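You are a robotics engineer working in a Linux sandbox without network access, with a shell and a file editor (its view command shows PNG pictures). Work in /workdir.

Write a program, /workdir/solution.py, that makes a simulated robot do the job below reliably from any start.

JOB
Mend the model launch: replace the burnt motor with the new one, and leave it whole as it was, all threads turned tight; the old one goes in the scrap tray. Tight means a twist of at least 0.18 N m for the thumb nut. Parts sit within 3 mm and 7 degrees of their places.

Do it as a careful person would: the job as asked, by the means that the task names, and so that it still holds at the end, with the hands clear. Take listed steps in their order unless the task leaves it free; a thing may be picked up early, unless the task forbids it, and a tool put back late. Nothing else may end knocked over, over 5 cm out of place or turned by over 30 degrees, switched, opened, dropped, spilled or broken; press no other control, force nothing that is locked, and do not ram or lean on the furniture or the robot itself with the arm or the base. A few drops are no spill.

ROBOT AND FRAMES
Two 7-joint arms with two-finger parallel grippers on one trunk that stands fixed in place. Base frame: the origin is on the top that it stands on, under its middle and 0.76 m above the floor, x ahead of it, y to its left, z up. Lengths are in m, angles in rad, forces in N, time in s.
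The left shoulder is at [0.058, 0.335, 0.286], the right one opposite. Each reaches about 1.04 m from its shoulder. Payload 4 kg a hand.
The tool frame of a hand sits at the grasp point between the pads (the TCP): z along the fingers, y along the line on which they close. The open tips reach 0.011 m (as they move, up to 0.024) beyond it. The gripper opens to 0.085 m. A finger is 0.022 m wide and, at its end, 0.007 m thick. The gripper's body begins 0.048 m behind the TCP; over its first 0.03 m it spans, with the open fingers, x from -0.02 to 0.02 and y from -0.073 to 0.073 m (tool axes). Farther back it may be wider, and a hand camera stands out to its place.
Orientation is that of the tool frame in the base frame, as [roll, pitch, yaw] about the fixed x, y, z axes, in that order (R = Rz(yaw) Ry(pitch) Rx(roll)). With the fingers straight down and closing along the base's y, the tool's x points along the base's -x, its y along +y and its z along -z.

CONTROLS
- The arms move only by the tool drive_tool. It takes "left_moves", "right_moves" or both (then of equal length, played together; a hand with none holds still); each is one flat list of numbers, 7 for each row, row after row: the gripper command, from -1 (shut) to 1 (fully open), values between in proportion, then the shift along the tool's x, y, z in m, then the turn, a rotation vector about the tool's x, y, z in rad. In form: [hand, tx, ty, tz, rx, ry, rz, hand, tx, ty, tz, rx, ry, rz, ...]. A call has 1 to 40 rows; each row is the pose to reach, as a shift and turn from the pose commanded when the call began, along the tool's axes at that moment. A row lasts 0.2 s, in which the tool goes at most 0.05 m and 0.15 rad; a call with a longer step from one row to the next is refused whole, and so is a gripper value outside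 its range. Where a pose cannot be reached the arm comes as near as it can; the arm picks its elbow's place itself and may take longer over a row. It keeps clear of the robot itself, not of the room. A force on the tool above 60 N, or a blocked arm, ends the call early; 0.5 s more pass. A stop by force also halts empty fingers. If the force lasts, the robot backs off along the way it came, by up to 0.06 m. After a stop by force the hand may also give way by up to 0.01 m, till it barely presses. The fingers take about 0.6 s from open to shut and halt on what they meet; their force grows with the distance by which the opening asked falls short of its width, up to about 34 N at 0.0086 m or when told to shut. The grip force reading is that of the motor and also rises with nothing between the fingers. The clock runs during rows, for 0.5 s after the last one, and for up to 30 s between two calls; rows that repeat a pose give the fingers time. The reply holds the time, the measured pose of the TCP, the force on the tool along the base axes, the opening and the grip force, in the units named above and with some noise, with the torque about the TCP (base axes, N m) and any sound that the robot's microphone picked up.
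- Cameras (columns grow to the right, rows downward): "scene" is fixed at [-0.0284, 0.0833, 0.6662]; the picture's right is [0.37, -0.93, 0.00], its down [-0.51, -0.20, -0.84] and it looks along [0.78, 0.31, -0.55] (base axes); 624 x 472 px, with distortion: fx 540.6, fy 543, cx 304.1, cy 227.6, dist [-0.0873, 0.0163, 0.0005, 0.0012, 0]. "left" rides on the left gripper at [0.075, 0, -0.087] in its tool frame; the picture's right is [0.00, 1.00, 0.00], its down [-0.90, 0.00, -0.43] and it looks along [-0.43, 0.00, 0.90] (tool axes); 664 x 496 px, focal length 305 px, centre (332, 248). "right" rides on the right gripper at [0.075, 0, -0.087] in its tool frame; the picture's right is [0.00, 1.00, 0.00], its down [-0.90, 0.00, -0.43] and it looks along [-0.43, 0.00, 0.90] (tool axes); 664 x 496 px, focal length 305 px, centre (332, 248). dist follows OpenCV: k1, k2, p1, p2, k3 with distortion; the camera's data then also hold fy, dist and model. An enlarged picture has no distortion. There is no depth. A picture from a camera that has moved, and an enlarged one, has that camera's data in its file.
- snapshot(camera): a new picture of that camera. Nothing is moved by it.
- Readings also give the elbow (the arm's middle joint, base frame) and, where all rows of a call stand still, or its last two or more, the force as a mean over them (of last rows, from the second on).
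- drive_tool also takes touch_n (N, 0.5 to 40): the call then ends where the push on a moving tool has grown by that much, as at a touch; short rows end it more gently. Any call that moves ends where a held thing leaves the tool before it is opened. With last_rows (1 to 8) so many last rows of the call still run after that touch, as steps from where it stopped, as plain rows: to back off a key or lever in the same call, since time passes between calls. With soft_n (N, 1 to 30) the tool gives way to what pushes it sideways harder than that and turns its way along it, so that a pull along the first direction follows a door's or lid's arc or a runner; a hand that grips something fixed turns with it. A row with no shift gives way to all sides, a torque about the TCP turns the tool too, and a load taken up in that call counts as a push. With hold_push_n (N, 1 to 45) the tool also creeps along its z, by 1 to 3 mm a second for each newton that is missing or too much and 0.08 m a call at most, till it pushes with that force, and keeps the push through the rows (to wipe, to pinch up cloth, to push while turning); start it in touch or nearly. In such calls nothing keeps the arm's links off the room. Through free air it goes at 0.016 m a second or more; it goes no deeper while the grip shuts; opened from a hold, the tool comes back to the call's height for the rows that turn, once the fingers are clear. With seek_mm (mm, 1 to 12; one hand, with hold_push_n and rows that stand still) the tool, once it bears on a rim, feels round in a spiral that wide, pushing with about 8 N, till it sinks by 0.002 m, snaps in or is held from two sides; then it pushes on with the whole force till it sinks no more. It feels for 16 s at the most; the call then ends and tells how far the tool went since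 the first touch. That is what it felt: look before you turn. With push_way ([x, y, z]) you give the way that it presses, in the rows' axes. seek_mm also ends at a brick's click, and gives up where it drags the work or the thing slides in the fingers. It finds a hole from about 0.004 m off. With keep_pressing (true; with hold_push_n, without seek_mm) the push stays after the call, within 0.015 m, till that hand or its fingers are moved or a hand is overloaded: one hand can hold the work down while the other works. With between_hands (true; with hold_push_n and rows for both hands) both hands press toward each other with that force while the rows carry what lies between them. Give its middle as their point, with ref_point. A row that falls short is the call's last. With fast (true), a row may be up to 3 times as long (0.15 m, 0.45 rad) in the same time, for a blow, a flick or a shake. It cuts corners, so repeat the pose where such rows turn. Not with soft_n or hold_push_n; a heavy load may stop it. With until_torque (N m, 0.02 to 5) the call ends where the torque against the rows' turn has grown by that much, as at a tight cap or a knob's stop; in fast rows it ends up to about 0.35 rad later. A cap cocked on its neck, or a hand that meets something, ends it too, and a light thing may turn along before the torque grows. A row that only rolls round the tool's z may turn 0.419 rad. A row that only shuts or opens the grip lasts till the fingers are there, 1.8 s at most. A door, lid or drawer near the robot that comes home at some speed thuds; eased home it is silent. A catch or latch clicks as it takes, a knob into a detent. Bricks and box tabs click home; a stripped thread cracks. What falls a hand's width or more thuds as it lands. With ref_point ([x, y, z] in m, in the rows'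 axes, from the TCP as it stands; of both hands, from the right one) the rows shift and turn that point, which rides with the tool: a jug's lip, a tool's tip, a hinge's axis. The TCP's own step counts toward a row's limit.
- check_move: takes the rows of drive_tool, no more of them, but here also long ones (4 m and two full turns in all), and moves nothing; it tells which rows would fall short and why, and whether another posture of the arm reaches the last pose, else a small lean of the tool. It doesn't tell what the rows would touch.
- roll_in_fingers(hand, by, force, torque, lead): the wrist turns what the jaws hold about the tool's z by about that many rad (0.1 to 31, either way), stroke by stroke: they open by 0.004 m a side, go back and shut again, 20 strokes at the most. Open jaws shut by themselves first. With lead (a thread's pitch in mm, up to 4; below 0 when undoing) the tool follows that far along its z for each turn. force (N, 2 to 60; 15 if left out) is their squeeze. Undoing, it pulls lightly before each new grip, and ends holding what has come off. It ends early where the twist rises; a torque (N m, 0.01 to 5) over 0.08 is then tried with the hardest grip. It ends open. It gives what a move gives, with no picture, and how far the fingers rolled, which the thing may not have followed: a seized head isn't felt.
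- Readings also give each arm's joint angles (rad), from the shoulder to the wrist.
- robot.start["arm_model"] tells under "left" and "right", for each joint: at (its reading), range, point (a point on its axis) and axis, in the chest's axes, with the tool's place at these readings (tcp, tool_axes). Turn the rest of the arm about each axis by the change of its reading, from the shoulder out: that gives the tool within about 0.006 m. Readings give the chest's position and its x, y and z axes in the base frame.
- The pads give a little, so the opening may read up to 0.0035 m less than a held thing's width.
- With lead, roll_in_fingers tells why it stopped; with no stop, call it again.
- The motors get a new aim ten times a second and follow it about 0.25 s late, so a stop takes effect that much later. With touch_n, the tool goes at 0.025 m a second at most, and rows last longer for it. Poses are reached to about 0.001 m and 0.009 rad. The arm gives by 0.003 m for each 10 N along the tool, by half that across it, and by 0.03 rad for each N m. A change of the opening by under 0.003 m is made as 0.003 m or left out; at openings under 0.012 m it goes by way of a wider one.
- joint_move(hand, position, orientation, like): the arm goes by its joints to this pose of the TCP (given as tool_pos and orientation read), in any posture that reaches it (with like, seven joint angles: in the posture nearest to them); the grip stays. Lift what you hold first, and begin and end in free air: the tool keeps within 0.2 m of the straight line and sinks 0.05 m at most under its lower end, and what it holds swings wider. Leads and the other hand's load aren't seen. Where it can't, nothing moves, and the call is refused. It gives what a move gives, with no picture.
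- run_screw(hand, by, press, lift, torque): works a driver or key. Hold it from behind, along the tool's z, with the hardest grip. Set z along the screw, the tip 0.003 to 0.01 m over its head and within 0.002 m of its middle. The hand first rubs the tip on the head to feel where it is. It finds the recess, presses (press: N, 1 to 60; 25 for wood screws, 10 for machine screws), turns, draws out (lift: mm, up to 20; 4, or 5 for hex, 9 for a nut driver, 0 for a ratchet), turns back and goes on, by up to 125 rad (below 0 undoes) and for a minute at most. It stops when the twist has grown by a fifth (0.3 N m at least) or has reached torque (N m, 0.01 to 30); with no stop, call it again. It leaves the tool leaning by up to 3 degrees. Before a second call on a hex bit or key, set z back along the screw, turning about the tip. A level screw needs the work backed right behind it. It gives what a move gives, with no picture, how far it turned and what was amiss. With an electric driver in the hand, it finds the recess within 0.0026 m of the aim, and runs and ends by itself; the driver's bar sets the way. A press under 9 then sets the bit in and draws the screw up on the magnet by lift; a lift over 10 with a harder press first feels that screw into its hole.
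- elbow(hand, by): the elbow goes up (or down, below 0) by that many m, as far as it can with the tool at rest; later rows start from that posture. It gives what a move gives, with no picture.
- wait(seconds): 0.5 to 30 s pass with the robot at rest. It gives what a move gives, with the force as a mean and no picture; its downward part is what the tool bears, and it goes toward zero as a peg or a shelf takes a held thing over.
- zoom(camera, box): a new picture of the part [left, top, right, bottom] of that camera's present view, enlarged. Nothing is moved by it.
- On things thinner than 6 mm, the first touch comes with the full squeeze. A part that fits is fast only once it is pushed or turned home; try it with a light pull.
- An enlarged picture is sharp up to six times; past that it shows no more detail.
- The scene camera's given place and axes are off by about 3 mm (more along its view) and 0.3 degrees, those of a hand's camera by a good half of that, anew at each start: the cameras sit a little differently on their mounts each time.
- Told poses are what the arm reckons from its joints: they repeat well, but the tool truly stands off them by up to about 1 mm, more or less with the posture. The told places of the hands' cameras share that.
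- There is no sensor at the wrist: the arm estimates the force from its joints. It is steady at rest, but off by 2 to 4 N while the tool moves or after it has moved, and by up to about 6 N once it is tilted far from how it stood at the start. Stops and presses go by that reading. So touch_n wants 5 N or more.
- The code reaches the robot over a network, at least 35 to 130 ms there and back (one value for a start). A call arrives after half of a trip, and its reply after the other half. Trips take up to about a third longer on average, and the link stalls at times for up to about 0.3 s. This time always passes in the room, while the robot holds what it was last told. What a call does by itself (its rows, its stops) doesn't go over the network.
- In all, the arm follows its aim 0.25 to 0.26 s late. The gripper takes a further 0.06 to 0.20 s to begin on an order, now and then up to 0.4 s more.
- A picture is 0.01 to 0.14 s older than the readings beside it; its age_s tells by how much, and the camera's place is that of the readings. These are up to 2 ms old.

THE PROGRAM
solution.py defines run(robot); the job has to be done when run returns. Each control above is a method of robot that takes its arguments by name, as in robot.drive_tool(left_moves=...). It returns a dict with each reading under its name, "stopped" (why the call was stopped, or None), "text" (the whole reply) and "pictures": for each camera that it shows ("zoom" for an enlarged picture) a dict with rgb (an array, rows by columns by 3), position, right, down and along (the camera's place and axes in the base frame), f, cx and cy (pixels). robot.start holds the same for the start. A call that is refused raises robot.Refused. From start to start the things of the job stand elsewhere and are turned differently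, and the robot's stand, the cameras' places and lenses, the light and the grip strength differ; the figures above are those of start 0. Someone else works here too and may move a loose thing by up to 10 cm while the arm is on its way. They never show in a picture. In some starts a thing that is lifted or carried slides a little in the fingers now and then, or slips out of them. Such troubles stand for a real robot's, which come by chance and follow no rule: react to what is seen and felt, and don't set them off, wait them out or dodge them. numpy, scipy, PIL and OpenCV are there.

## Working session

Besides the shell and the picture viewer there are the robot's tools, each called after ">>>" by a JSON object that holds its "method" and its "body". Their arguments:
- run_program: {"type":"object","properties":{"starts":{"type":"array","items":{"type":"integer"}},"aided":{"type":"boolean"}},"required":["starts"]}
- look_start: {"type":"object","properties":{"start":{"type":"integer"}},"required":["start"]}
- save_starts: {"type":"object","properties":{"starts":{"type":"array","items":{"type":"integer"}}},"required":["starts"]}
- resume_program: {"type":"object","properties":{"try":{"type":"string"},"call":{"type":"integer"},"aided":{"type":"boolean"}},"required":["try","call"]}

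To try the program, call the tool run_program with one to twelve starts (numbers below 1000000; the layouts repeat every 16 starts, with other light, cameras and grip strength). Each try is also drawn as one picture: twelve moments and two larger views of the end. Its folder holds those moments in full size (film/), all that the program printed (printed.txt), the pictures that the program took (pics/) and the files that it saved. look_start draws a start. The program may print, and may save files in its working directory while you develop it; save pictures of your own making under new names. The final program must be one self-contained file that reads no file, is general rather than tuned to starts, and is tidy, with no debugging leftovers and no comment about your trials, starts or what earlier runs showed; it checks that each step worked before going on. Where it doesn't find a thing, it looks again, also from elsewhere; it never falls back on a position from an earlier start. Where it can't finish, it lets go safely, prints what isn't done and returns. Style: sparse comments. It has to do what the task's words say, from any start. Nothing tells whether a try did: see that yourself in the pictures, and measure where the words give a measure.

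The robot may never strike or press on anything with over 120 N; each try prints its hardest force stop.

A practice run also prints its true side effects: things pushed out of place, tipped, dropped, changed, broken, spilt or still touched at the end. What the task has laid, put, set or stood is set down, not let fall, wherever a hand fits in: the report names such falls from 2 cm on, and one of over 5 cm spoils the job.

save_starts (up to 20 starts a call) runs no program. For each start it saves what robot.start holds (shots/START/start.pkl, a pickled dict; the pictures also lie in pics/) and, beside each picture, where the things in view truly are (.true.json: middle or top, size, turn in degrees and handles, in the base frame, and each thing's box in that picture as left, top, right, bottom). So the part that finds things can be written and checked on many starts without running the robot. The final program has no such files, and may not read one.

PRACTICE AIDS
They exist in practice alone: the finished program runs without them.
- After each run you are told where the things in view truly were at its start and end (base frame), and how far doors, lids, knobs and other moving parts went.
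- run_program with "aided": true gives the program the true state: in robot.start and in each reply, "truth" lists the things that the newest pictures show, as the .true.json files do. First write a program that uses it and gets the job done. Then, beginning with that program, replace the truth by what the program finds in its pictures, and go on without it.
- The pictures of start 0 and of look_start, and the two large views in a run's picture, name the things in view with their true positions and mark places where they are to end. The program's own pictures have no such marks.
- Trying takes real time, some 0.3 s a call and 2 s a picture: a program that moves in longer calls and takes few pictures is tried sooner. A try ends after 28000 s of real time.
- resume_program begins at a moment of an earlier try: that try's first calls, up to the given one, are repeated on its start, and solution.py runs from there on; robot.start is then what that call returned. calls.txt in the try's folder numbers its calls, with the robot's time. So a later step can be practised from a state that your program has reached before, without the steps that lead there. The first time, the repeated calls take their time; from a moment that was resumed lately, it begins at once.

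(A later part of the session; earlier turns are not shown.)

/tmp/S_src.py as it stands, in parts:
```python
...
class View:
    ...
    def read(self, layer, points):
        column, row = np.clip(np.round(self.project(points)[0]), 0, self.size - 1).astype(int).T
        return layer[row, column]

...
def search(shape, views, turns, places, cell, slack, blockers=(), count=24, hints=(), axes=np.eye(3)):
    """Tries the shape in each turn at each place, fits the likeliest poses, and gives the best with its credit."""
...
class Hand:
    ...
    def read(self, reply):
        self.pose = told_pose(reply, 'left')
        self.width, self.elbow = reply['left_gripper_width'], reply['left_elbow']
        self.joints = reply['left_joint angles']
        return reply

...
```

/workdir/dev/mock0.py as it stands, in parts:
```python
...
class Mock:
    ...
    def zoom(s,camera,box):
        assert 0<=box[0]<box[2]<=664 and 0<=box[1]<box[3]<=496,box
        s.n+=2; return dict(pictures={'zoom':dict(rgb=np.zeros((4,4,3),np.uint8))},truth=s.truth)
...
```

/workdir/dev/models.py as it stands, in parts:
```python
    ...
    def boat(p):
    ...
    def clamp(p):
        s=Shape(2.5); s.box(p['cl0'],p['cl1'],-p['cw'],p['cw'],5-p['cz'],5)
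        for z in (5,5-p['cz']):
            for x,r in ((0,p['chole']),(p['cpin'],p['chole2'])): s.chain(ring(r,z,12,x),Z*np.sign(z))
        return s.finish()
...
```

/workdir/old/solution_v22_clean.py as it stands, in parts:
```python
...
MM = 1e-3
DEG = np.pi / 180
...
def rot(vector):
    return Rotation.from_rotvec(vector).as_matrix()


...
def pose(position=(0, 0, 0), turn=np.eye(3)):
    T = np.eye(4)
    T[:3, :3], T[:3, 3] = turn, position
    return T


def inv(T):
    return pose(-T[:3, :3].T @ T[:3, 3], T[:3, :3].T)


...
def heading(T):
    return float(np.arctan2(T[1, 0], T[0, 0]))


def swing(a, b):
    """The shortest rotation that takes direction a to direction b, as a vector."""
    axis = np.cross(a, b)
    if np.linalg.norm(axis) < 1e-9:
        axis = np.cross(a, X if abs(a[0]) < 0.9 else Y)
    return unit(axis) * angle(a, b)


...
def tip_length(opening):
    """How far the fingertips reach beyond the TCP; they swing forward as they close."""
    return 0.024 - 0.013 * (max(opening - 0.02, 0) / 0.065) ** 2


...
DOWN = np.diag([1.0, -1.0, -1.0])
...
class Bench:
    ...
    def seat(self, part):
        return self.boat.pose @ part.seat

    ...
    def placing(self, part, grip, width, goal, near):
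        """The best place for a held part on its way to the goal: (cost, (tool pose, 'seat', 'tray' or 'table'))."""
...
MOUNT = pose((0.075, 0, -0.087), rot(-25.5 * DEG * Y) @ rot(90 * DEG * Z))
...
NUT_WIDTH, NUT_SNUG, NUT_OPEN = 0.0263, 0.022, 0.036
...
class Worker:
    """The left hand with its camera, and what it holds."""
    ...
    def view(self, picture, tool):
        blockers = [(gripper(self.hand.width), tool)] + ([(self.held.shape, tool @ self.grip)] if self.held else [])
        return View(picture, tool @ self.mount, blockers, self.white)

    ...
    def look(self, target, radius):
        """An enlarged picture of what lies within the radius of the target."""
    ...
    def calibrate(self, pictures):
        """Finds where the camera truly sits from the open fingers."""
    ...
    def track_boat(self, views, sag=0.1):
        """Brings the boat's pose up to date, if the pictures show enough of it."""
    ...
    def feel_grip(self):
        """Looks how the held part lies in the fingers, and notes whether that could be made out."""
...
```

View /tmp/s240.png

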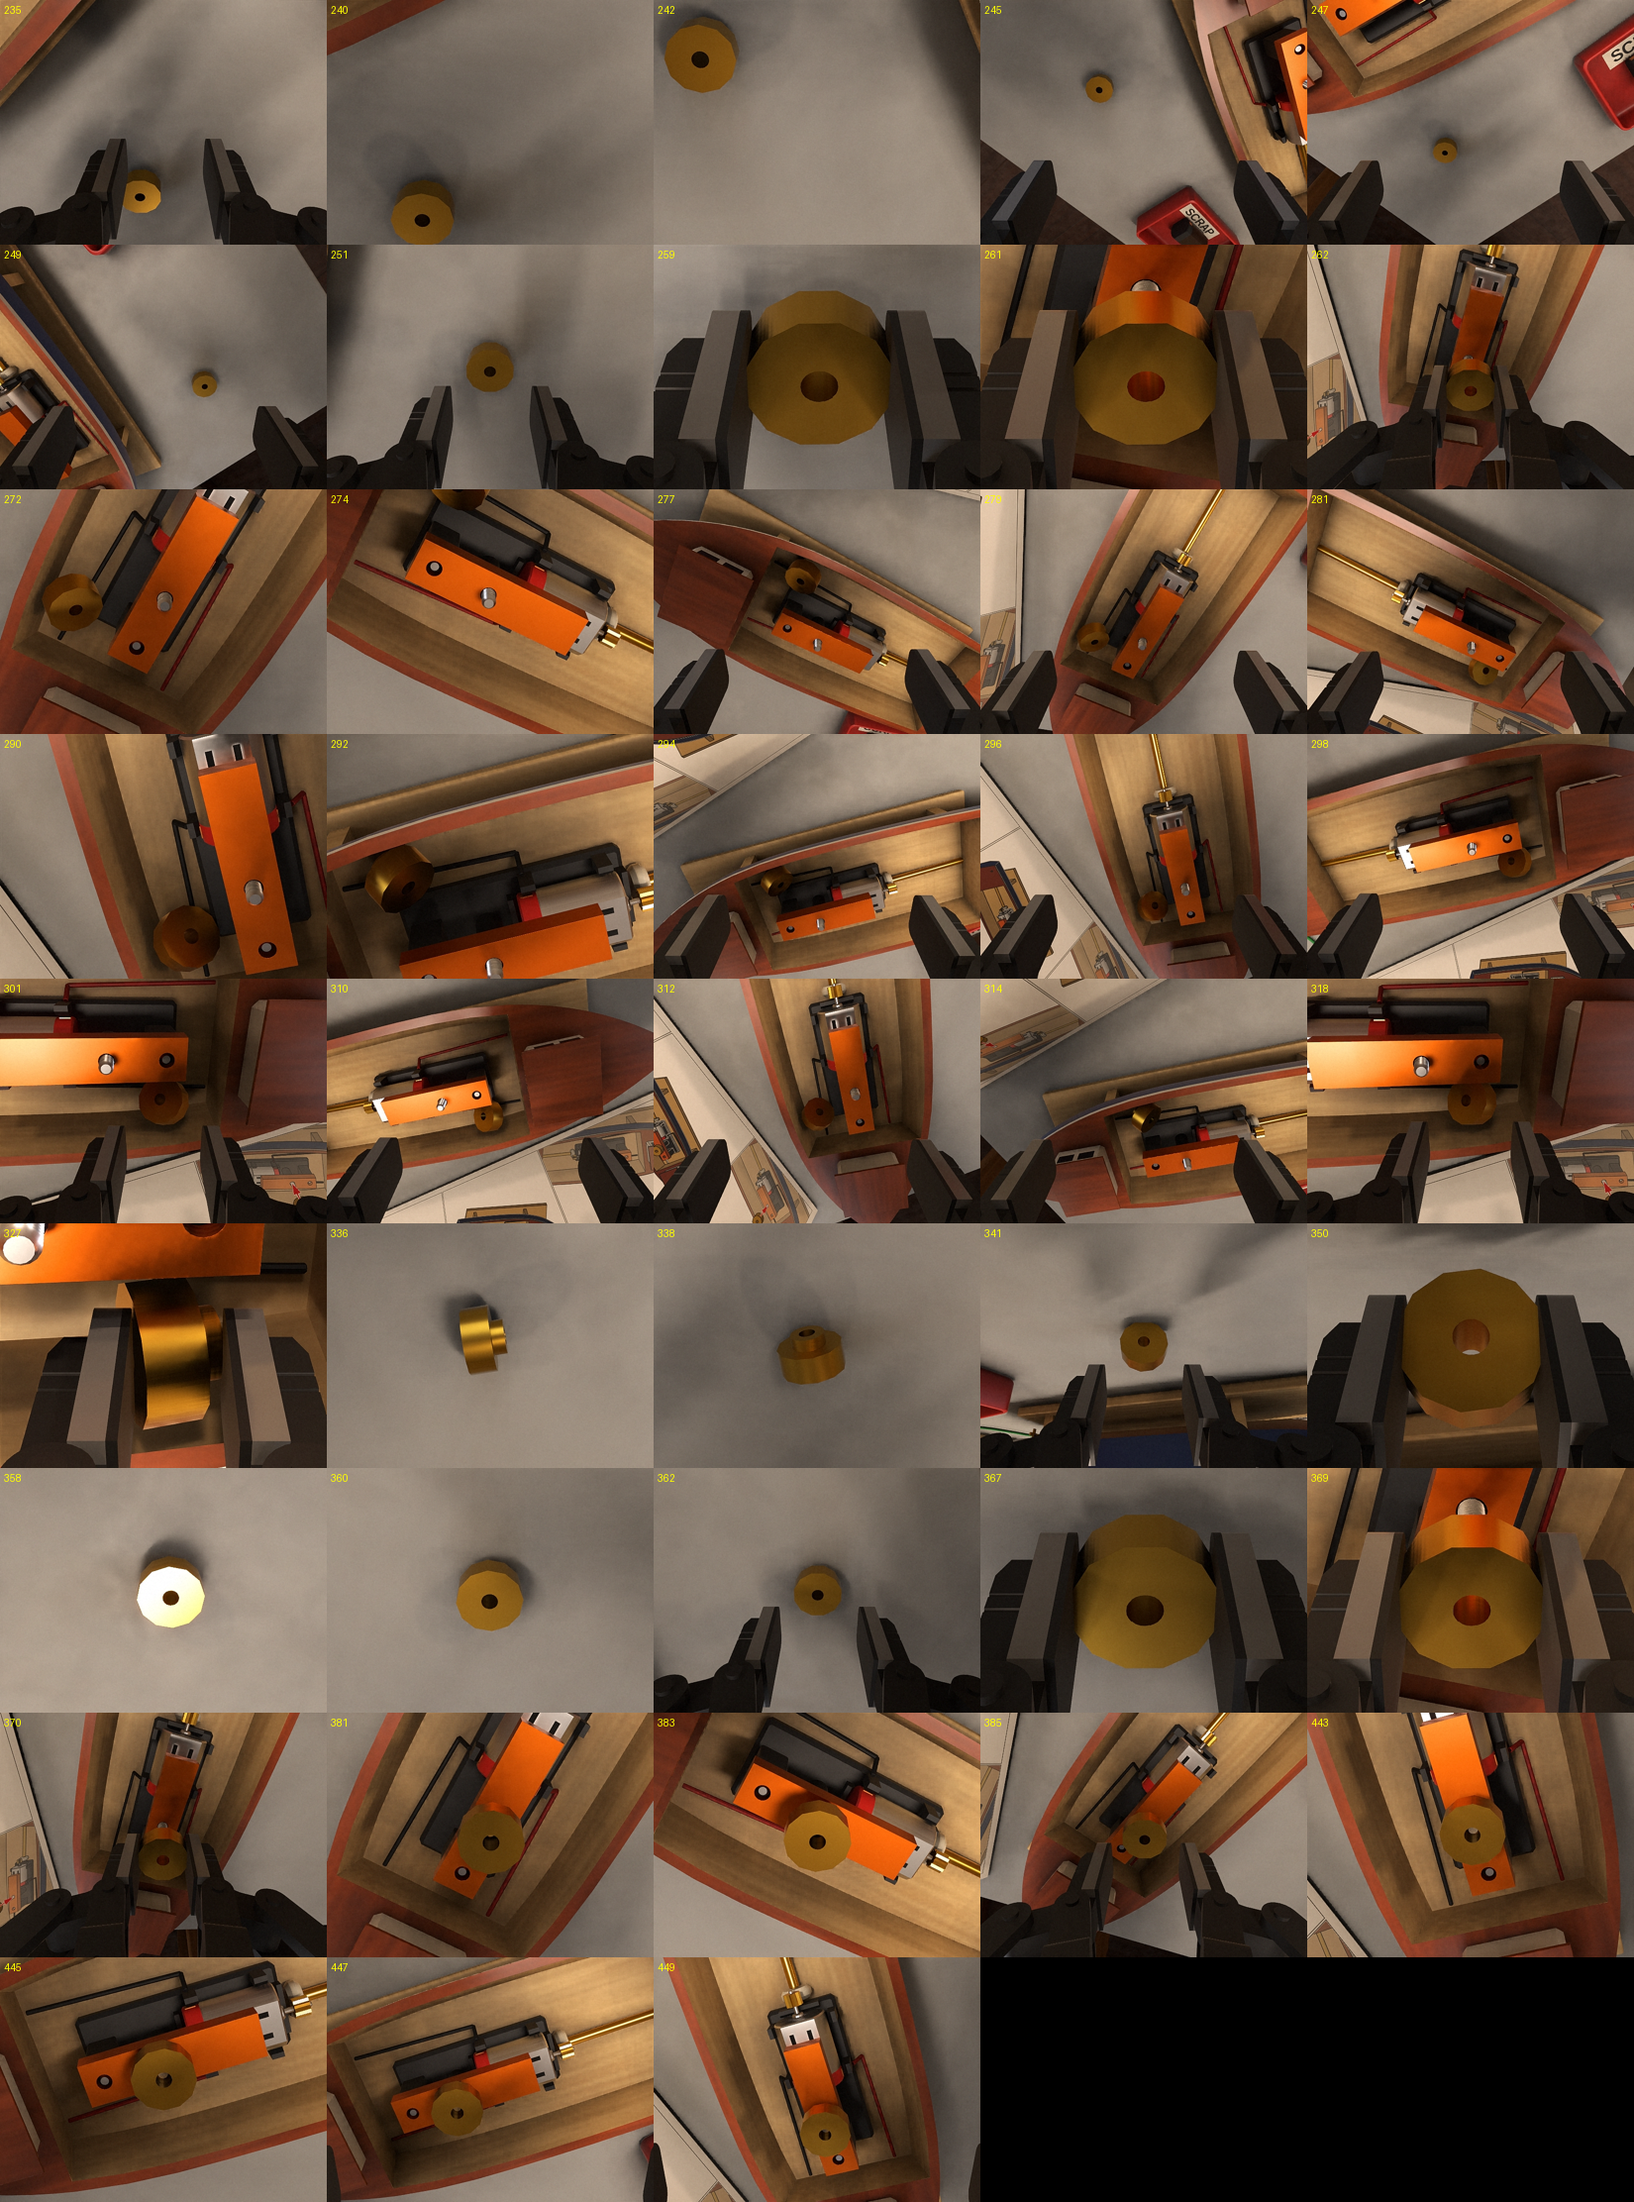

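```bash
cd /workdir && sed -n 220,234p runs/043_start240/calls.txt; cat > solution.py <<'E'
def run(robot):
    s = robot.start
    print({k: s.get(k) for k in ('t', 'stopped', 'left_tool_pos', 'left_orientation', 'left_force', 'left_gripper_width', 'left_grasp_force')})
    print([l for l in s['text'].split('\n') if l and not l.startswith(('left', 'right', 'chest', 't:'))])
    r = robot.zoom(camera='left', box=[232, 250, 432, 400])
    for t in r.get('truth', []):
        if t['name'] in ('thumb nut', 'launch hull', 'motor clamp'):
            print('   ', {k: v for k, v in t.items() if k not in ('box', 'size', 'handles')})
E
```

```text
220 420.8 s zoom
221 425.4 s drive_tool
222 425.5 s zoom
223 425.8 s zoom
224 426.7 s drive_tool
225 427.5 s drive_tool
226 428.3 s drive_tool
227 429.1 s drive_tool
228 431.4 s drive_tool
229 432.4 s drive_tool
230 433.9 s drive_tool
231 435.4 s drive_tool
232 436.6 s drive_tool
233 436.7 s zoom
234 439.7 s drive_tool
```

>>> {"method": "resume_program", "body": {"try": "043_start240", "call": 227, "aided": true}}

```text
start 240: the program ran to its end; ended at 429 s after 1 calls; force stops 0; side effects: ln nut is still touched; picture: runs/044_start240/film.png
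truly, at the start (base frame, m): launch hull middle [0.737, 0.475, 0.03], turned -17.0 degrees; new motor middle [0.61, 0.272, -0.008], turned -23.0 degrees; motor clamp middle [0.726, 0.478, 0.062], turned -17.0 degrees; thumb nut middle [0.721, 0.48, 0.075], turned -17.0 degrees; burnt motor middle [0.763, 0.467, 0.045], turned -17.0 degrees; scrap tray top [0.853, 0.286, -0.016], turned -4.0 degrees; launch leaflet middle [0.758, 0.703, 0.113], turned 0.0 degrees
truly, at the end (base frame, m): launch hull middle [0.737, 0.475, 0.03], turned -17.0 degrees; new motor middle [0.763, 0.468, 0.046], turned -17.0 degrees; motor clamp middle [0.726, 0.478, 0.062], turned -16.0 degrees; thumb nut middle [0.721, 0.481, 0.094], turned 163.0 degrees; burnt motor middle [0.861, 0.286, -0.004], turned -2.0 degrees; scrap tray top [0.853, 0.286, -0.016], turned -4.0 degrees; launch leaflet middle [0.758, 0.703, 0.113], turned 0.0 degrees; scrap tray middle [0.853, 0.286, -0.006], turned -4.0 degrees; green lead middle [0.994, 0.443, -0.018]; green plug middle [0.994, 0.626, -0.014], turned 0.0 degrees; green plug middle [0.994, 0.26, -0.014], turned -180.0 degrees; blue plug middle [1.107, 0.332, -0.014], turned 90.0 degrees
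{'t': 429.1, 'stopped': None, 'left_tool_pos': [0.7217, 0.4816, 0.1155], 'left_orientation': [3.117, 0.008, -0.03], 'left_force': [0.7, -0.7, -1.5], 'left_gripper_width': 0.0259, 'left_grasp_force': 38.8}
[]
    {'name': 'launch hull', 'centre': [0.737, 0.475, 0.03], 'yaw': -17.0, 'tilt': 0, 'foot_top_z': [-0.02, 0.08]}
    {'name': 'motor clamp', 'centre': [0.726, 0.478, 0.062], 'yaw': -16.0, 'tilt': 0, 'foot_top_z': [0.057, 0.067]}
    {'name': 'thumb nut', 'centre': [0.721, 0.481, 0.094], 'yaw': 163.0, 'tilt': 0, 'foot_top_z': [0.086, 0.102]}
```

>>> {"method": "resume_program", "body": {"try": "043_start240", "call": 228, "aided": true}}

```text
start 240: the program ran to its end; ended at 432 s after 1 calls; force stops 0; side effects: ln nut is still touched; picture: runs/045_start240/film.png
truly, at the start (base frame, m): launch hull middle [0.737, 0.475, 0.03], turned -17.0 degrees; new motor middle [0.61, 0.272, -0.008], turned -23.0 degrees; motor clamp middle [0.726, 0.478, 0.062], turned -17.0 degrees; thumb nut middle [0.721, 0.48, 0.075], turned -17.0 degrees; burnt motor middle [0.763, 0.467, 0.045], turned -17.0 degrees; scrap tray top [0.853, 0.286, -0.016], turned -4.0 degrees; launch leaflet middle [0.758, 0.703, 0.113], turned 0.0 degrees
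truly, at the end (base frame, m): launch hull middle [0.737, 0.475, 0.03], turned -17.0 degrees; new motor middle [0.763, 0.468, 0.046], turned -17.0 degrees; motor clamp middle [0.726, 0.478, 0.062], turned -16.0 degrees; thumb nut middle [0.721, 0.482, 0.084], turned 155.0 degrees; burnt motor middle [0.861, 0.286, -0.004], turned -2.0 degrees; scrap tray top [0.853, 0.286, -0.016], turned -4.0 degrees; launch leaflet middle [0.758, 0.703, 0.113], turned 0.0 degrees; scrap tray middle [0.853, 0.286, -0.006], turned -4.0 degrees; green lead middle [0.994, 0.443, -0.018]; green plug middle [0.994, 0.626, -0.014], turned 0.0 degrees; green plug middle [0.994, 0.26, -0.014], turned -180.0 degrees; blue plug middle [1.107, 0.332, -0.014], turned 90.0 degrees; yellow plug middle [1.104, 0.277, -0.014], turned 90.0 degrees
{'t': 431.4, 'stopped': "stopped in row 8 (left hand): the force on the tool changed by as much as was asked; the commanded pose now lies on the row's line, as far along as the tool got", 'left_tool_pos': [0.7225, 0.4809, 0.1049], 'left_orientation': [3.117, 0.007, -0.03], 'left_force': [-0.8, -1.8, -0.9], 'left_gripper_width': 0.0252, 'left_grasp_force': 38.8}
["stopped in row 8 (left hand): the force on the tool changed by as much as was asked; the commanded pose now lies on the row's line, as far along as the tool got"]
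    {'name': 'launch hull', 'centre': [0.737, 0.475, 0.03], 'yaw': -17.0, 'tilt': 0, 'foot_top_z': [-0.02, 0.08]}
    {'name': 'motor clamp', 'centre': [0.726, 0.478, 0.062], 'yaw': -16.0, 'tilt': 0, 'foot_top_z': [0.057, 0.067]}
    {'name': 'thumb nut', 'centre': [0.721, 0.482, 0.085], 'yaw': 155.0, 'tilt': 0, 'foot_top_z': [0.076, 0.093]}
```

>>> {"method": "resume_program", "body": {"try": "043_start240", "call": 229, "aided": true}}

```text
start 240: the program ran to its end; ended at 432 s after 1 calls; force stops 0; side effects: ln nut is still touched; picture: runs/046_start240/film.png
truly, at the start (base frame, m): launch hull middle [0.737, 0.475, 0.03], turned -17.0 degrees; new motor middle [0.61, 0.272, -0.008], turned -23.0 degrees; motor clamp middle [0.726, 0.478, 0.062], turned -17.0 degrees; thumb nut middle [0.721, 0.48, 0.075], turned -17.0 degrees; burnt motor middle [0.763, 0.467, 0.045], turned -17.0 degrees; scrap tray top [0.853, 0.286, -0.016], turned -4.0 degrees; launch leaflet middle [0.758, 0.703, 0.113], turned 0.0 degrees
truly, at the end (base frame, m): launch hull middle [0.737, 0.475, 0.03], turned -17.0 degrees; new motor middle [0.763, 0.468, 0.046], turned -17.0 degrees; motor clamp middle [0.726, 0.478, 0.062], turned -16.0 degrees; thumb nut middle [0.72, 0.484, 0.082], turned 158.0 degrees; burnt motor middle [0.861, 0.286, -0.004], turned -2.0 degrees; scrap tray top [0.853, 0.286, -0.016], turned -4.0 degrees; launch leaflet middle [0.758, 0.703, 0.113], turned 0.0 degrees; scrap tray middle [0.853, 0.286, -0.006], turned -4.0 degrees; green lead middle [0.994, 0.443, -0.018]; green plug middle [0.994, 0.626, -0.014], turned 0.0 degrees; green plug middle [0.994, 0.26, -0.014], turned -180.0 degrees; blue plug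 middle [1.107, 0.332, -0.014], turned 90.0 degrees; yellow plug middle [1.104, 0.277, -0.014], turned 90.0 degrees
{'t': 432.4, 'stopped': None, 'left_tool_pos': [0.7216, 0.4814, 0.1047], 'left_orientation': [3.119, 0.007, -0.028], 'left_force': [-0.2, -1.0, -0.5], 'left_gripper_width': 0.0352, 'left_grasp_force': 0.1}
[]
    {'name': 'launch hull', 'centre': [0.737, 0.475, 0.03], 'yaw': -17.0, 'tilt': 0, 'foot_top_z': [-0.02, 0.08]}
    {'name': 'motor clamp', 'centre': [0.726, 0.478, 0.062], 'yaw': -16.0, 'tilt': 0, 'foot_top_z': [0.057, 0.067]}
    {'name': 'thumb nut', 'centre': [0.72, 0.484, 0.082], 'yaw': 158.0, 'tilt': 28, 'foot_top_z': [0.066, 0.098]}
```

>>> {"method": "resume_program", "body": {"try": "043_start240", "call": 230, "aided": true}}

```text
start 240: the program ran to its end; ended at 434 s after 1 calls; force stops 0; side effects: none; picture: runs/047_start240/film.png
truly, at the start (base frame, m): launch hull middle [0.737, 0.475, 0.03], turned -17.0 degrees; new motor middle [0.61, 0.272, -0.008], turned -23.0 degrees; motor clamp middle [0.726, 0.478, 0.062], turned -17.0 degrees; thumb nut middle [0.721, 0.48, 0.075], turned -17.0 degrees; burnt motor middle [0.763, 0.467, 0.045], turned -17.0 degrees; scrap tray top [0.853, 0.286, -0.016], turned -4.0 degrees; launch leaflet middle [0.758, 0.703, 0.113], turned 0.0 degrees
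truly, at the end (base frame, m): launch hull middle [0.737, 0.475, 0.03], turned -17.0 degrees; new motor middle [0.763, 0.468, 0.046], turned -17.0 degrees; motor clamp middle [0.726, 0.478, 0.062], turned -16.0 degrees; thumb nut middle [0.701, 0.522, 0.038], turned -111.0 degrees; burnt motor middle [0.861, 0.286, -0.004], turned -2.0 degrees; scrap tray top [0.853, 0.286, -0.016], turned -4.0 degrees; launch leaflet middle [0.758, 0.703, 0.113], turned 0.0 degrees; scrap tray middle [0.853, 0.286, -0.006], turned -4.0 degrees; green lead middle [0.994, 0.443, -0.018]; green plug middle [0.994, 0.626, -0.014], turned 0.0 degrees; green plug middle [0.994, 0.26, -0.014], turned -180.0 degrees; blue plug middle [1.107, 0.332, -0.014], turned 90.0 degrees
{'t': 433.9, 'stopped': None, 'left_tool_pos': [0.7222, 0.4823, 0.1411], 'left_orientation': [3.119, 0.005, -0.028], 'left_force': [0.6, -0.5, 0.0], 'left_gripper_width': 0.0352, 'left_grasp_force': 0.0}
[]
    {'name': 'launch hull', 'centre': [0.737, 0.475, 0.03], 'yaw': -17.0, 'tilt': 0, 'foot_top_z': [-0.02, 0.08]}
    {'name': 'motor clamp', 'centre': [0.726, 0.478, 0.062], 'yaw': -16.0, 'tilt': 0, 'foot_top_z': [0.057, 0.067]}
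    {'name': 'thumb nut', 'centre': [0.701, 0.522, 0.038], 'yaw': -111.0, 'tilt': 32, 'foot_top_z': [0.023, 0.053]}
```

```bash
cd /workdir && python - <<'E'
import glob, re
for f in sorted(glob.glob('runs/0[2-4]*_start*/log.txt')):
    L = open(f).read().split('\n')
    cur=None; out=[]
    for i,l in enumerate(L):
        m = re.search(r'bring (.*) -> (\w+) =', l)
        if m: cur = m.groups()
        if 'lower ->' in l and cur == ('thumb nut','seat') and re.search(r'aim \([\d.]+ [\d.]+ (9\d|10\d)\.', l):
            fg = next((x for x in L[i::-1] if 'feel_grip' in x), '')
            tb = next((x for x in L[i::-1] if 'track_boat' in x), '')
            nx = next((x for x in L[i:] if 'spot ->' in x), '')
            print(f.split('/')[1], re.sub(r'.*lower -> ', '', l).replace('wrist ',''), '| g', re.search(r'grip (\(.*?\))', fg).group(1), '| boat', (re.search(r'err (\(.*?\))', tb) or [0,''])[1], '| next', re.sub(r'.*spot -> ','',nx)[:32])
E
```

```text
026_start144 True aim (722.2 480.7 100.3) lean 0 [76. -5.] off (-0.5 -0.1 -0.3)  | g (-0.5 0.0 16.6) | boat (-0.2 0.2 0.0) | next 1.00 at (721.2 480.7 82.9) yaw -
026_start145 True aim (709.2 467.1 99.8) lean 0 [74. -8.] off (-0.1 -0.0 0.1)  | g (-0.4 -0.0 15.7) | boat (-0.3 0.5 0.5) | next 0.92 at (708.1 467.0 84.1) yaw 8
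026_start146 True aim (736.8 453.6 100.1) lean 0 [80. -0.] off (0.4 0.7 2.2)  | g (-1.2 0.0 16.4) | boat (0.3 0.9 0.1) | next 0.25 at (744.1 470.7 42.3) yaw -
026_start146 True aim (732.6 452.2 100.3) lean 14 [48. -1.] off (-0.0 -0.1 1.3)  | g (-1.5 0.0 16.6) | boat (-0.1 0.1 0.2) | next 1.03 at (734.8 452.7 83.1) yaw 0
026_start147 True aim (685.9 460.4 100.2) lean 1 [69. -5.] off (-0.7 -0.8 -0.8)  | g (0.4 -0.1 16.1) | boat (0.9 0.3 0.5) | next 0.93 at (685.7 459.4 82.7) yaw -
026_start148 True aim (724.3 482.8 102.3) lean 1 [78. -1.] off (-0.6 -0.3 0.3)  | g (0.2 0.0 19.1) | boat (0.3 0.2 -0.3) | next 0.97 at (724.6 482.3 82.6) yaw 2
026_start149 True aim (716.6 475.1 100.3) lean 0 [75. -1.] off (-0.9 0.3 -0.8)  | g (-0.2 0.0 16.4) | boat (0.1 -0.2 0.3) | next 1.02 at (715.8 475.2 83.0) yaw 5
026_start150 True aim (684.0 448.8 100.5) lean 0 [68. 14.] off (-0.6 0.1 1.9)  | g (-0.1 0.0 16.6) | boat (1.0 -1.8 0.3) | next 1.02 at (683.7 449.0 82.8) yaw 4
026_start151 True aim (719.9 487.4 100.3) lean 1 [76.  6.] off (-0.5 -0.3 -0.7)  | g (-0.0 -0.0 16.1) | boat (0.7 0.4 0.5) | next 1.04 at (719.6 487.1 83.3) yaw -
026_start152 True aim (723.6 470.1 100.4) lean 1 [80.  4.] off (-0.2 -0.1 -0.2)  | g (1.1 0.0 16.6) | boat (-0.1 0.3 0.1) | next 0.95 at (723.8 470.3 82.7) yaw -
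026_start153 True aim (717.3 464.8 99.3) lean 5 [65. -2.] off (-0.1 -0.0 0.7)  | g (-0.0 0.0 16.8) | boat (0.2 -0.8 -1.1) | next 1.03 at (718.8 465.1 82.7) yaw -
026_start154 True aim (710.3 524.1 98.2) lean 1 [77.  8.] off (0.1 -0.2 0.3)  | g (0.7 0.0 15.4) | boat (-0.3 0.0 -0.9) | next 1.01 at (711.2 524.6 83.4) yaw 8
026_start155 True aim (708.2 495.4 100.5) lean 0 [75.  7.] off (-0.5 -0.6 -0.5)  | g (0.5 -0.0 15.9) | boat (0.3 0.4 1.0) | next 0.99 at (708.5 495.0 83.5) yaw -
027_start156 True aim (693.3 464.2 98.5) lean 0 [71. -9.] off (-0.3 -0.3 -0.2)  | g (0.7 -0.0 15.2) | boat (-0.5 1.2 -0.3) | next 1.05 at (693.5 463.4 82.2) yaw -
027_start157 True aim (728.3 457.9 98.3) lean 1 [ 78. -13.] off (-0.2 0.2 -0.1)  | g (1.0 -0.0 14.9) | boat (0.7 -0.2 -0.3) | next 0.97 at (728.8 458.4 83.4) yaw 4
027_start158 True aim (714.6 503.7 99.3) lean 0 [ 77. -12.] off (-0.5 -0.2 -0.1)  | g (-0.4 -0.0 15.4) | boat (-0.2 0.4 0.4) | next 1.01 at (713.8 503.4 82.6) yaw 1
027_start159 True aim (711.7 475.4 99.6) lean 1 [ 75. -10.] off (1.2 0.2 2.7)  | g (0.4 0.0 16.8) | boat (-0.6 0.9 -0.8) | next 0.87 at (730.2 480.8 78.6) yaw 1
027_start159 True aim (713.4 474.7 99.5) lean 5 [86. -8.] off (-0.6 -0.4 -0.2)  | g (0.3 -0.0 16.9) | boat (-0.4 0.4 -1.0) | next 1.02 at (712.1 474.5 82.2) yaw -
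027_start160 True aim (720.5 481.1 98.2) lean 1 [77. -8.] off (-0.1 -0.2 0.1)  | g (0.1 0.1 15.2) | boat (-0.3 0.5 -0.6) | next 1.00 at (720.6 481.1 83.7) yaw 1
027_start161 True aim (709.2 467.5 101.1) lean 1 [ 73. -14.] off (-0.3 -0.7 -0.9)  | g (-0.5 -0.0 17.5) | boat (-0.2 0.9 -0.0) | next 0.98 at (708.1 467.3 83.1) yaw 3
027_start162 True aim (736.1 453.2 99.1) lean 0 [79. -2.] off (-0.4 -0.2 -0.4)  | g (-0.3 -0.0 15.0) | boat (0.4 0.6 0.5) | next 1.00 at (735.5 453.0 83.6) yaw 3
027_start163 True aim (684.3 460.6 100.7) lean 0 [ 69. -12.] off (-0.2 -0.9 -0.0)  | g (1.0 -0.0 17.1) | boat (-0.2 0.5 0.0) | next 0.93 at (684.9 459.6 84.0) yaw 8
027_start164 True aim (721.6 481.7 105.0) lean 9 [58. -8.] off (-0.2 0.1 -0.0)  | g (-1.3 0.0 21.5) | boat (0.5 -0.4 0.0) | next 0.82 at (723.8 482.3 82.6) yaw -
027_start165 True aim (713.0 473.4 100.9) lean 1 [75. -2.] off (-0.6 0.3 -0.6)  | g (-0.0 0.1 16.9) | boat (-0.4 0.1 0.4) | next 0.98 at (712.1 473.2 83.8) yaw -
027_start166 True aim (682.2 454.4 98.8) lean 0 [68. -3.] off (0.2 0.0 -0.5)  | g (0.8 0.0 15.3) | boat (-0.9 -0.6 -0.1) | next 0.98 at (682.8 454.3 82.2) yaw -
027_start167 True aim (710.6 493.9 100.2) lean 0 [75.  5.] off (-0.3 -0.5 -0.3)  | g (-0.9 0.0 16.8) | boat (-0.6 0.4 -0.3) | next 1.01 at (708.7 492.7 80.8) yaw -
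029_start203 True aim (710.2 494.7 98.5) lean 1 [74.  8.] off (-0.3 0.4 -0.2)  | g (-0.7 -0.0 16.1) | boat (-0.8 -1.5 -1.3) | next 1.00 at (709.8 495.3 82.8) yaw -
030_start203 True aim (710.4 495.3 98.5) lean 5 [86.  8.] off (-0.1 0.0 -0.0)  | g (0.6 -0.0 16.2) | boat (-0.8 -0.8 -1.3) | next 0.99 at (710.0 495.5 83.1) yaw 1
031_start168 True aim (723.1 470.3 99.9) lean 1 [76. -3.] off (-0.7 -0.2 -0.4)  | g (0.8 0.0 16.6) | boat (-0.5 0.9 -0.2) | next 0.98 at (723.6 470.7 83.6) yaw -
031_start169 True aim (719.1 464.0 98.0) lean 0 [76. -8.] off (-0.3 0.2 -0.0)  | g (-0.3 0.0 15.0) | boat (-0.5 -0.6 -0.6) | next 0.93 at (718.7 464.1 82.7) yaw -
031_start170 True aim (711.9 524.3 100.8) lean 0 [ 78. -13.] off (-0.4 -0.2 -0.4)  | g (-0.8 0.0 17.2) | boat (-0.2 -0.3 0.0) | next 0.92 at (710.6 524.2 82.8) yaw 9
031_start170 True aim (711.4 524.5 100.9) lean 1 [77. 10.] off (-0.4 -0.7 -0.2)  | g (-0.6 -0.0 17.3) | boat (-0.5 1.2 0.0) | next 0.92 at (710.5 524.2 84.0) yaw 1
031_start171 True aim (712.4 495.5 100.9) lean 0 [75.  1.] off (-0.6 -0.4 0.2)  | g (-0.1 -0.1 16.9) | boat (1.0 -0.7 0.4) | next 0.95 at (711.6 495.2 83.6) yaw 9
031_start172 True aim (694.2 462.9 101.5) lean 0 [70. -3.] off (0.3 -0.3 1.5)  | g (0.2 0.0 17.7) | boat (0.1 -0.3 0.2) | next 1.02 at (694.1 462.5 84.3) yaw 8
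031_start173 True aim (729.5 457.4 98.0) lean 0 [77. 15.] off (-0.1 0.0 -0.0)  | g (-0.5 0.0 15.0) | boat (-0.3 0.4 -0.6) | next 1.00 at (729.2 456.9 81.8) yaw 3
032_start176 True aim (721.0 480.4 103.6) lean 0 [78. -6.] off (0.3 -0.4 1.4)  | g (0.0 0.0 20.4) | boat (0.1 0.9 -0.4) | next 0.94 at (721.5 480.2 85.2) yaw 1
032_start177 True aim (709.7 466.8 98.6) lean 0 [73. 10.] off (-0.2 0.0 -0.4)  | g (-1.6 0.0 15.1) | boat (-0.7 -0.3 -0.1) | next 1.00 at (707.8 466.2 82.8) yaw 7
032_start178 True aim (735.8 452.4 99.0) lean 0 [79.  1.] off (-0.5 0.5 -0.4)  | g (0.6 0.0 15.0) | boat (0.0 -0.0 0.4) | next 0.96 at (735.7 452.7 82.3) yaw 3
032_start179 True aim (685.6 459.0 100.0) lean 1 [ 70. -11.] off (-0.4 0.0 0.0)  | g (-0.1 -0.0 16.0) | boat (-0.1 0.1 0.4) | next 0.90 at (685.0 458.7 84.0) yaw 1
032_start180 True aim (724.5 482.5 100.5) lean 0 [77.  2.] off (-0.0 -0.1 -0.1)  | g (-1.1 0.0 17.4) | boat (-0.7 -0.3 -0.4) | next 1.00 at (723.7 482.1 83.1) yaw 5
032_start181 True aim (715.6 476.6 99.2) lean 1 [75. -2.] off (-0.5 0.1 0.3)  | g (-0.5 0.1 16.7) | boat (-0.1 1.1 -1.0) | next 1.00 at (714.9 476.5 82.4) yaw 5
032_start182 True aim (683.0 454.7 99.9) lean 1 [ 68. -12.] off (-0.4 -0.3 -0.1)  | g (-0.2 0.0 16.5) | boat (-0.1 -0.3 -0.2) | next 0.98 at (682.8 454.4 83.9) yaw -
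032_start183 True aim (719.1 495.0 98.2) lean 1 [78. -3.] off (-0.1 -0.1 0.3)  | g (1.4 0.0 15.0) | boat (0.0 0.2 -0.5) | next 0.90 at (720.2 494.9 82.4) yaw 6
032_start187 True aim (710.8 496.0 97.9) lean 1 [74. 14.] off (-0.2 -0.6 -0.1)  | g (-0.2 0.0 15.3) | boat (-0.6 -0.2 -1.1) | next 0.97 at (710.8 495.4 82.3) yaw 9
032_start189 True aim (728.2 458.8 98.4) lean 0 [77.  4.] off (-0.2 -0.1 -0.2)  | g (0.5 -0.0 15.1) | boat (-0.7 0.6 -0.3) | next 1.01 at (728.4 458.7 82.6) yaw -
032_start190 True aim (714.9 502.7 100.2) lean 1 [ 80. -10.] off (-0.8 -0.1 -0.1)  | g (0.1 0.0 16.8) | boat (0.2 -0.7 -0.2) | next 1.03 at (714.1 502.4 82.4) yaw -
032_start191 True aim (711.5 475.0 99.1) lean 1 [77. -2.] off (0.1 -0.3 1.4)  | g (2.3 -0.0 15.3) | boat (0.8 1.0 0.1) | next 1.00 at (713.1 475.1 82.2) yaw 1
041_start200 True aim (723.2 471.1 99.1) lean 1 [77. -4.] off (-0.0 0.1 -0.6)  | g (0.2 0.1 16.2) | boat (-1.1 1.3 -0.7) | next 1.00 at (723.1 471.7 82.4) yaw 5
041_start221 True aim (726.9 458.6 98.9) lean 1 [75. 12.] off (0.1 -0.4 2.0)  | g (0.1 -0.0 16.4) | boat (-1.2 0.2 -1.0) | next 0.96 at (726.7 458.3 83.2) yaw 6
041_start222 True aim (714.2 503.2 99.0) lean 0 [77. -5.] off (-0.4 -0.2 0.4)  | g (0.1 0.0 15.6) | boat (-0.1 -0.2 -0.2) | next 0.92 at (714.1 503.2 82.7) yaw 5
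041_start225 True aim (707.3 466.6 100.6) lean 0 [74. -6.] off (-0.5 -0.2 1.4)  | g (1.6 0.0 17.1) | boat (-0.1 0.2 -0.1) | next 0.98 at (708.4 466.2 83.4) yaw 4
041_start226 True aim (736.0 452.3 99.1) lean 1 [79.  6.] off (-0.6 0.0 0.2)  | g (-0.4 0.0 16.1) | boat (0.4 -0.1 -0.6) | next 0.97 at (735.6 452.4 82.4) yaw -
041_start227 True aim (685.1 459.6 100.3) lean 1 [69.  1.] off (-0.2 -0.2 -0.1)  | g (0.2 -0.1 16.8) | boat (-0.2 0.2 -0.1) | next 0.90 at (685.3 460.1 84.3) yaw -
042_start222 True aim (713.7 502.5 98.3) lean 1 [78.  4.] off (0.0 -0.0 -0.1)  | g (0.8 0.0 15.4) | boat (-0.1 -0.6 -0.7) | next 0.97 at (714.4 502.9 82.2) yaw -
042_start224 True aim (715.3 482.2 99.3) lean 1 [74. 15.] off (-0.3 0.0 -0.2)  | g (-0.3 -0.0 16.1) | boat (0.3 0.3 -0.4) | next 1.04 at (715.2 481.9 82.7) yaw 1
042_start225 True aim (707.3 466.7 100.5) lean 1 [73.  9.] off (-0.4 -0.2 -0.0)  | g (-0.4 -0.0 16.8) | boat (-0.0 0.3 0.1) | next 0.98 at (706.9 467.0 84.1) yaw 7
042_start226 False aim (736.7 450.6 99.4) lean 1 [79.  9.] off (0.6 0.3 3.5)  | g (0.0 0.0 16.4) | boat (0.5 0.2 -0.6) | next 0.90 at (735.8 450.2 81.7) yaw 1
042_start226 True aim (735.2 451.0 99.8) lean 1 [79.  9.] off (-0.1 -0.4 -0.1)  | g (0.1 0.0 16.4) | boat (-0.4 -0.0 -0.1) | next 0.90 at (735.8 450.2 81.7) yaw 1
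042_start230 True aim (682.9 454.1 98.1) lean 0 [68. -4.] off (-0.5 -0.6 -0.1)  | g (0.7 -0.0 14.7) | boat (0.8 0.4 -0.2) | next 1.05 at (683.0 454.0 82.5) yaw -
042_start231 True aim (720.3 494.6 101.2) lean 0 [78. -3.] off (-0.3 0.1 -0.2)  | g (-0.2 -0.0 17.5) | boat (-0.3 -0.4 0.1) | next 0.98 at (719.9 494.6 83.2) yaw -
```

```bash
cd /workdir && cp old/solution_v22_clean.py solution.py && cat > dev/t_240.py <<'E'
import sys, json, itertools, numpy as np
from PIL import Image
sys.path.insert(0, '/workdir')
from solution import *
def load(p):
    j = json.load(open(p + '.json')); j['rgb'] = np.array(Image.open(p + '.png').convert('RGB')); return j
def tool_of(j):
    C = pose(j['position'], Rotation.from_matrix(np.c_[j['right'], j['down'], j['along']]).as_matrix())
    return C @ inv(MOUNT)
d = '/workdir/runs/043_start240/pics/'
class R:
    Refused = Exception
    start = {'left_tool_pos':[0,0,0],'left_orientation':[0,0,0],'left_gripper_width':0.085,'left_elbow':[0,0,0],'left_joint angles':[0]*7,'right_tool_pos':[0,0,0],'right_orientation':[0,0,0]}
w = Worker(R); b = w.bench
import glob
print(w.calibrate([load(f[:-4]) for f in sorted(glob.glob(d+'*_left.png'))[1:3]]), ((w.mount-MOUNT)[:3,3]/MM).round(2))
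b.boat.pose = pose((0.721, 0.4797, -0.02), rot(-16.6*DEG*Z))
b.clamp.pose, b.new.pose = b.seat(b.clamp), b.seat(b.new)
def views(ns, width=0.085):
    out = []
    for n in ns:
        j = load(d + f'{n:03d}_zoom'); w.hand.pose = tool_of(j); w.hand.width = width
        out.append(w.view(j, w.hand.pose))
    return out
def show(tag): print(tag, (b.boat.pose[:3,3]/MM).round(2), round(heading(b.boat.pose)/DEG, 2))
w.track_boat(views([9,11,14]), 3); show('survey')
for ns in ([16,19],[226,228]):
    w.track_boat(views(ns)); show(ns)
w.held = b.nut
w.grip = pose((tip_length(NUT_WIDTH) - 7*MM) * Z, DOWN @ rot(15*DEG*Z))
for n in (259, 261):
    w.look = lambda *a: views([n], 0.0259)[0]
    w.look(); w.feel_grip()
    print(n, (w.hand.pose[:3,3]/MM).round(2), np.degrees(Rotation.from_matrix(w.hand.pose[:3,:3]).as_euler('xyz')).round(2), w.grip_known, (w.grip[:3,3]/MM).round(2), np.degrees(swing(-Z, w.grip[:3,2])).round(2), 'nut', ((w.hand.pose@w.grip)[:3,3]/MM).round(2))
w.track_boat(views([262], 0.0259), 0.5); show(262)
b.cells = np.zeros((1,3))
T = b.placing(b.nut, w.grip, 0.0269, 'seat', w.hand.pose[:3,3])[1][0]
print('aim', (T[:3,3]/MM).round(2), np.degrees(Rotation.from_matrix(T[:3,:3]).as_euler('xyz')).round(2))
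w.held=None
for ns in ([272,274],[277,279,281]):
    w.track_boat(views(ns)); show(ns)
E
python dev/t_240.py; grep -B12 -A3 "" /dev/null; python - <<'E'
import re
for run in ('026_start146','027_start159','042_start226','041_start221','026_start150'):
    L=open(f'/workdir/runs/{run}/log.txt').read().split('\n')
    cur=None
    for i,l in enumerate(L):
        m = re.search(r'bring (.*) -> (\w+) =', l)
        if m: cur = m.groups()
        if 'lower ->' in l and cur == ('thumb nut','seat') and re.search(r'aim \([\d.]+ [\d.]+ (9\d|10\d)\.', l):
            n=int(re.search(r'#(\d+)',l).group(1)); print(run, re.sub(' +',' ',l))
            for r in open(f'/workdir/runs/{run}/readings.txt'):
                k=int(r.split()[0])
                if n-8<=k<=n+1 and 'zoom' not in r: print('   ', r[:r.index(' T[')], re.search(r' w[\d.]+',r).group(0))
            break
E
```

```text
True [-0.54 -0.32  0.68]
survey [721.52 477.98 -19.43] -16.61
[16, 19] [721.15 477.67 -19.52] -16.62
[226, 228] [721.46 478.11 -19.6 ] -16.56
259 [635.54 345.93  24.9 ] [179.8    0.38   0.88] True [-0.18  0.05 18.79] [ 0.98  0.39 -0.  ] nut [635.23 345.82   6.11]
261 [723.14 479.08 116.05] [179.24   0.64  -1.69] True [-0.06  0.05 18.6 ] [ 0.95  0.53 -0.  ] nut [722.86 478.79  97.45]
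262 [721.83 478.47 -19.42] -16.54
aim [722.07 478.82 102.77] [179.05   0.53  -1.7 ]
[272, 274] [721.55 478.36 -19.43] -16.56
[277, 279, 281] [721.24 478.52 -19.44] -16.53
026_start146  867.4 #464 lower -> True aim (736.8 453.6 100.1) lean 0 wrist [80. -0.] off (0.4 0.7 2.2) 
    457 861.5 drive_tool [0.7355, 0.4526, 0.1132] [-3.128, 0.001, 0.175] F[-1.4, 1.8, -1.3]  w0.0248
    460 862.8 drive_tool [0.7377, 0.4533, 0.1131] [-3.14, 0.006, 0.167] F[-1.1, 1.9, -0.7]  w0.0248
    461 863.6 drive_tool [0.7371, 0.4529, 0.1129] [3.139, -0.004, 0.157] F[-1.2, 1.4, -1.6]  w0.0248
    462 864.3 drive_tool [0.736, 0.4532, 0.113] [-3.138, 0.009, 0.169] F[-0.4, 0.4, -2.5]  w0.0248
    463 865.2 drive_tool [0.7377, 0.4545, 0.1131] [-3.142, 0.0, 0.16] F[-0.4, 0.2, -3.2]  w0.0248
    464 867.4 drive_tool [0.7372, 0.4543, 0.1023] [-3.142, 0.0, 0.16] F[-0.2, 0.6, 0.8]  w0.0248
    465 868.3 drive_tool [0.7371, 0.4544, 0.1022] [-3.142, 0.002, 0.16] F[0.4, 0.8, 0.1]  w0.0348
027_start159  890.9 #453 lower -> True aim (711.7 475.4 99.6) lean 1 wrist [ 75. -10.] off (1.2 0.2 2.7) 
    446 884.9 drive_tool [0.712, 0.4748, 0.1133] [3.135, 0.007, 0.037] F[-2.0, -0.5, -0.4]  w0.0259
    449 886.1 drive_tool [0.7116, 0.4754, 0.1129] [3.135, 0.007, 0.037] F[-1.7, -0.7, 0.3]  w0.0259
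    450 886.9 drive_tool [0.713, 0.4755, 0.1133] [3.126, 0.003, 0.045] F[-1.6, -0.1, 0.3]  w0.0259
    451 887.7 drive_tool [0.7101, 0.4754, 0.1118] [3.135, 0.007, 0.037] F[-0.8, 0.2, 1.2]  w0.0259
    452 888.4 drive_tool [0.7127, 0.4753, 0.1127] [3.135, 0.007, 0.037] F[-1.7, 0.5, 1.0]  w0.0259
    453 890.9 drive_tool [0.7129, 0.4756, 0.1023] [3.136, 0.003, 0.037] F[-0.4, 0.4, 1.7]  w0.0259
    454 892.0 drive_tool [0.7128, 0.4756, 0.1023] [3.136, 0.003, 0.037] F[-0.4, 0.5, 1.3]  w0.0358
042_start226  455.2 #242 lower -> False aim (736.7 450.6 99.4) lean 1 wrist [79. 9.] off (0.6 0.3 3.5) 
    234 447.2 drive_tool [0.736, 0.4514, 0.1121] [3.129, 0.0, 0.333] F[1.1, 0.2, -1.8]  w0.0269
    237 448.8 drive_tool [0.7362, 0.4506, 0.1124] [3.129, 0.0, 0.326] F[0.2, 0.2, -1.8]  w0.0269
    238 449.8 drive_tool [0.7362, 0.4496, 0.1127] [3.136, 0.005, 0.327] F[0.0, 0.4, -1.3]  w0.0269
    239 450.6 drive_tool [0.7371, 0.4509, 0.1123] [3.129, 0.0, 0.335] F[-0.1, 0.8, -0.6]  w0.0269
    240 451.4 drive_tool [0.7371, 0.4509, 0.1123] [3.131, -0.002, 0.325] F[0.1, 0.8, -0.6]  w0.0269
    241 453.8 drive_tool [0.7373, 0.451, 0.1029] [3.131, 0.0, 0.327] F[-0.4, 0.0, 0.4]  w0.0269
    242 455.2 drive_tool [0.7373, 0.4509, 0.1029] [3.136, -0.002, 0.326] F[-0.1, 0.2, 7.0]  w0.0269
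    243 456.6 drive_tool [0.7363, 0.4505, 0.1125] [3.137, 0.004, 0.326] F[0.5, -0.1, -0.5]  w0.0269
041_start221  438.1 #226 lower -> True aim (726.9 458.6 98.9) lean 1 wrist [75. 12.] off (0.1 -0.4 2.0) 
    218 431.6 drive_tool [0.7241, 0.4605, 0.1115] [3.117, -0.009, 0.401] F[1.3, 0.3, 0.4]  w0.0273
    219 432.3 drive_tool [0.7265, 0.4583, 0.1121] [3.119, -0.01, 0.4] F[2.0, 0.6, -0.5]  w0.0273
    222 433.8 drive_tool [0.7265, 0.4583, 0.1123] [3.117, -0.01, 0.4] F[1.9, 0.5, -0.5]  w0.0273
    223 434.5 drive_tool [0.7269, 0.4592, 0.1121] [3.113, -0.001, 0.4] F[0.4, -0.6, -0.9]  w0.0273
    224 435.2 drive_tool [0.7268, 0.4592, 0.1118] [3.117, -0.01, 0.4] F[1.0, -0.4, -1.4]  w0.0273
    225 436.0 drive_tool [0.7274, 0.458, 0.1124] [3.117, -0.01, 0.407] F[0.4, 0.8, -1.3]  w0.0273
    226 438.1 drive_tool [0.727, 0.4582, 0.1009] [3.117, -0.009, 0.408] F[-0.2, 0.9, 2.0]  w0.0273
    227 439.0 drive_tool [0.7271, 0.458, 0.1014] [3.117, -0.009, 0.408] F[0.6, -0.1, 1.5]  w0.038
026_start150  880.2 #433 lower -> True aim (684.0 448.8 100.5) lean 0 wrist [68. 14.] off (-0.6 0.1 1.9) 
    426 873.6 drive_tool [0.6844, 0.4479, 0.1137] [-3.134, -0.011, -0.007] F[0.4, -1.5, -0.1]  w0.0253
    429 875.5 drive_tool [0.6846, 0.4484, 0.1138] [-3.133, -0.004, 0.421] F[-0.1, -2.1, -1.6]  w0.0253
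    430 876.3 drive_tool [0.6834, 0.4491, 0.1132] [-3.133, -0.004, 0.419] F[1.4, -0.9, -1.0]  w0.0253
    431 877.1 drive_tool [0.6848, 0.4491, 0.1145] [-3.138, 0.004, 0.419] F[0.1, -0.7, -0.7]  w0.0253
    432 877.8 drive_tool [0.683, 0.4484, 0.1131] [-3.133, -0.003, 0.419] F[0.0, -1.3, -1.2]  w0.0253
    433 880.2 drive_tool [0.6834, 0.4489, 0.1024] [-3.135, -0.003, 0.419] F[-0.5, -1.8, -0.6]  w0.025
    434 881.4 drive_tool [0.6834, 0.4489, 0.1023] [-3.135, -0.003, 0.419] F[-0.4, -2.1, -0.9]  w0.0352
```

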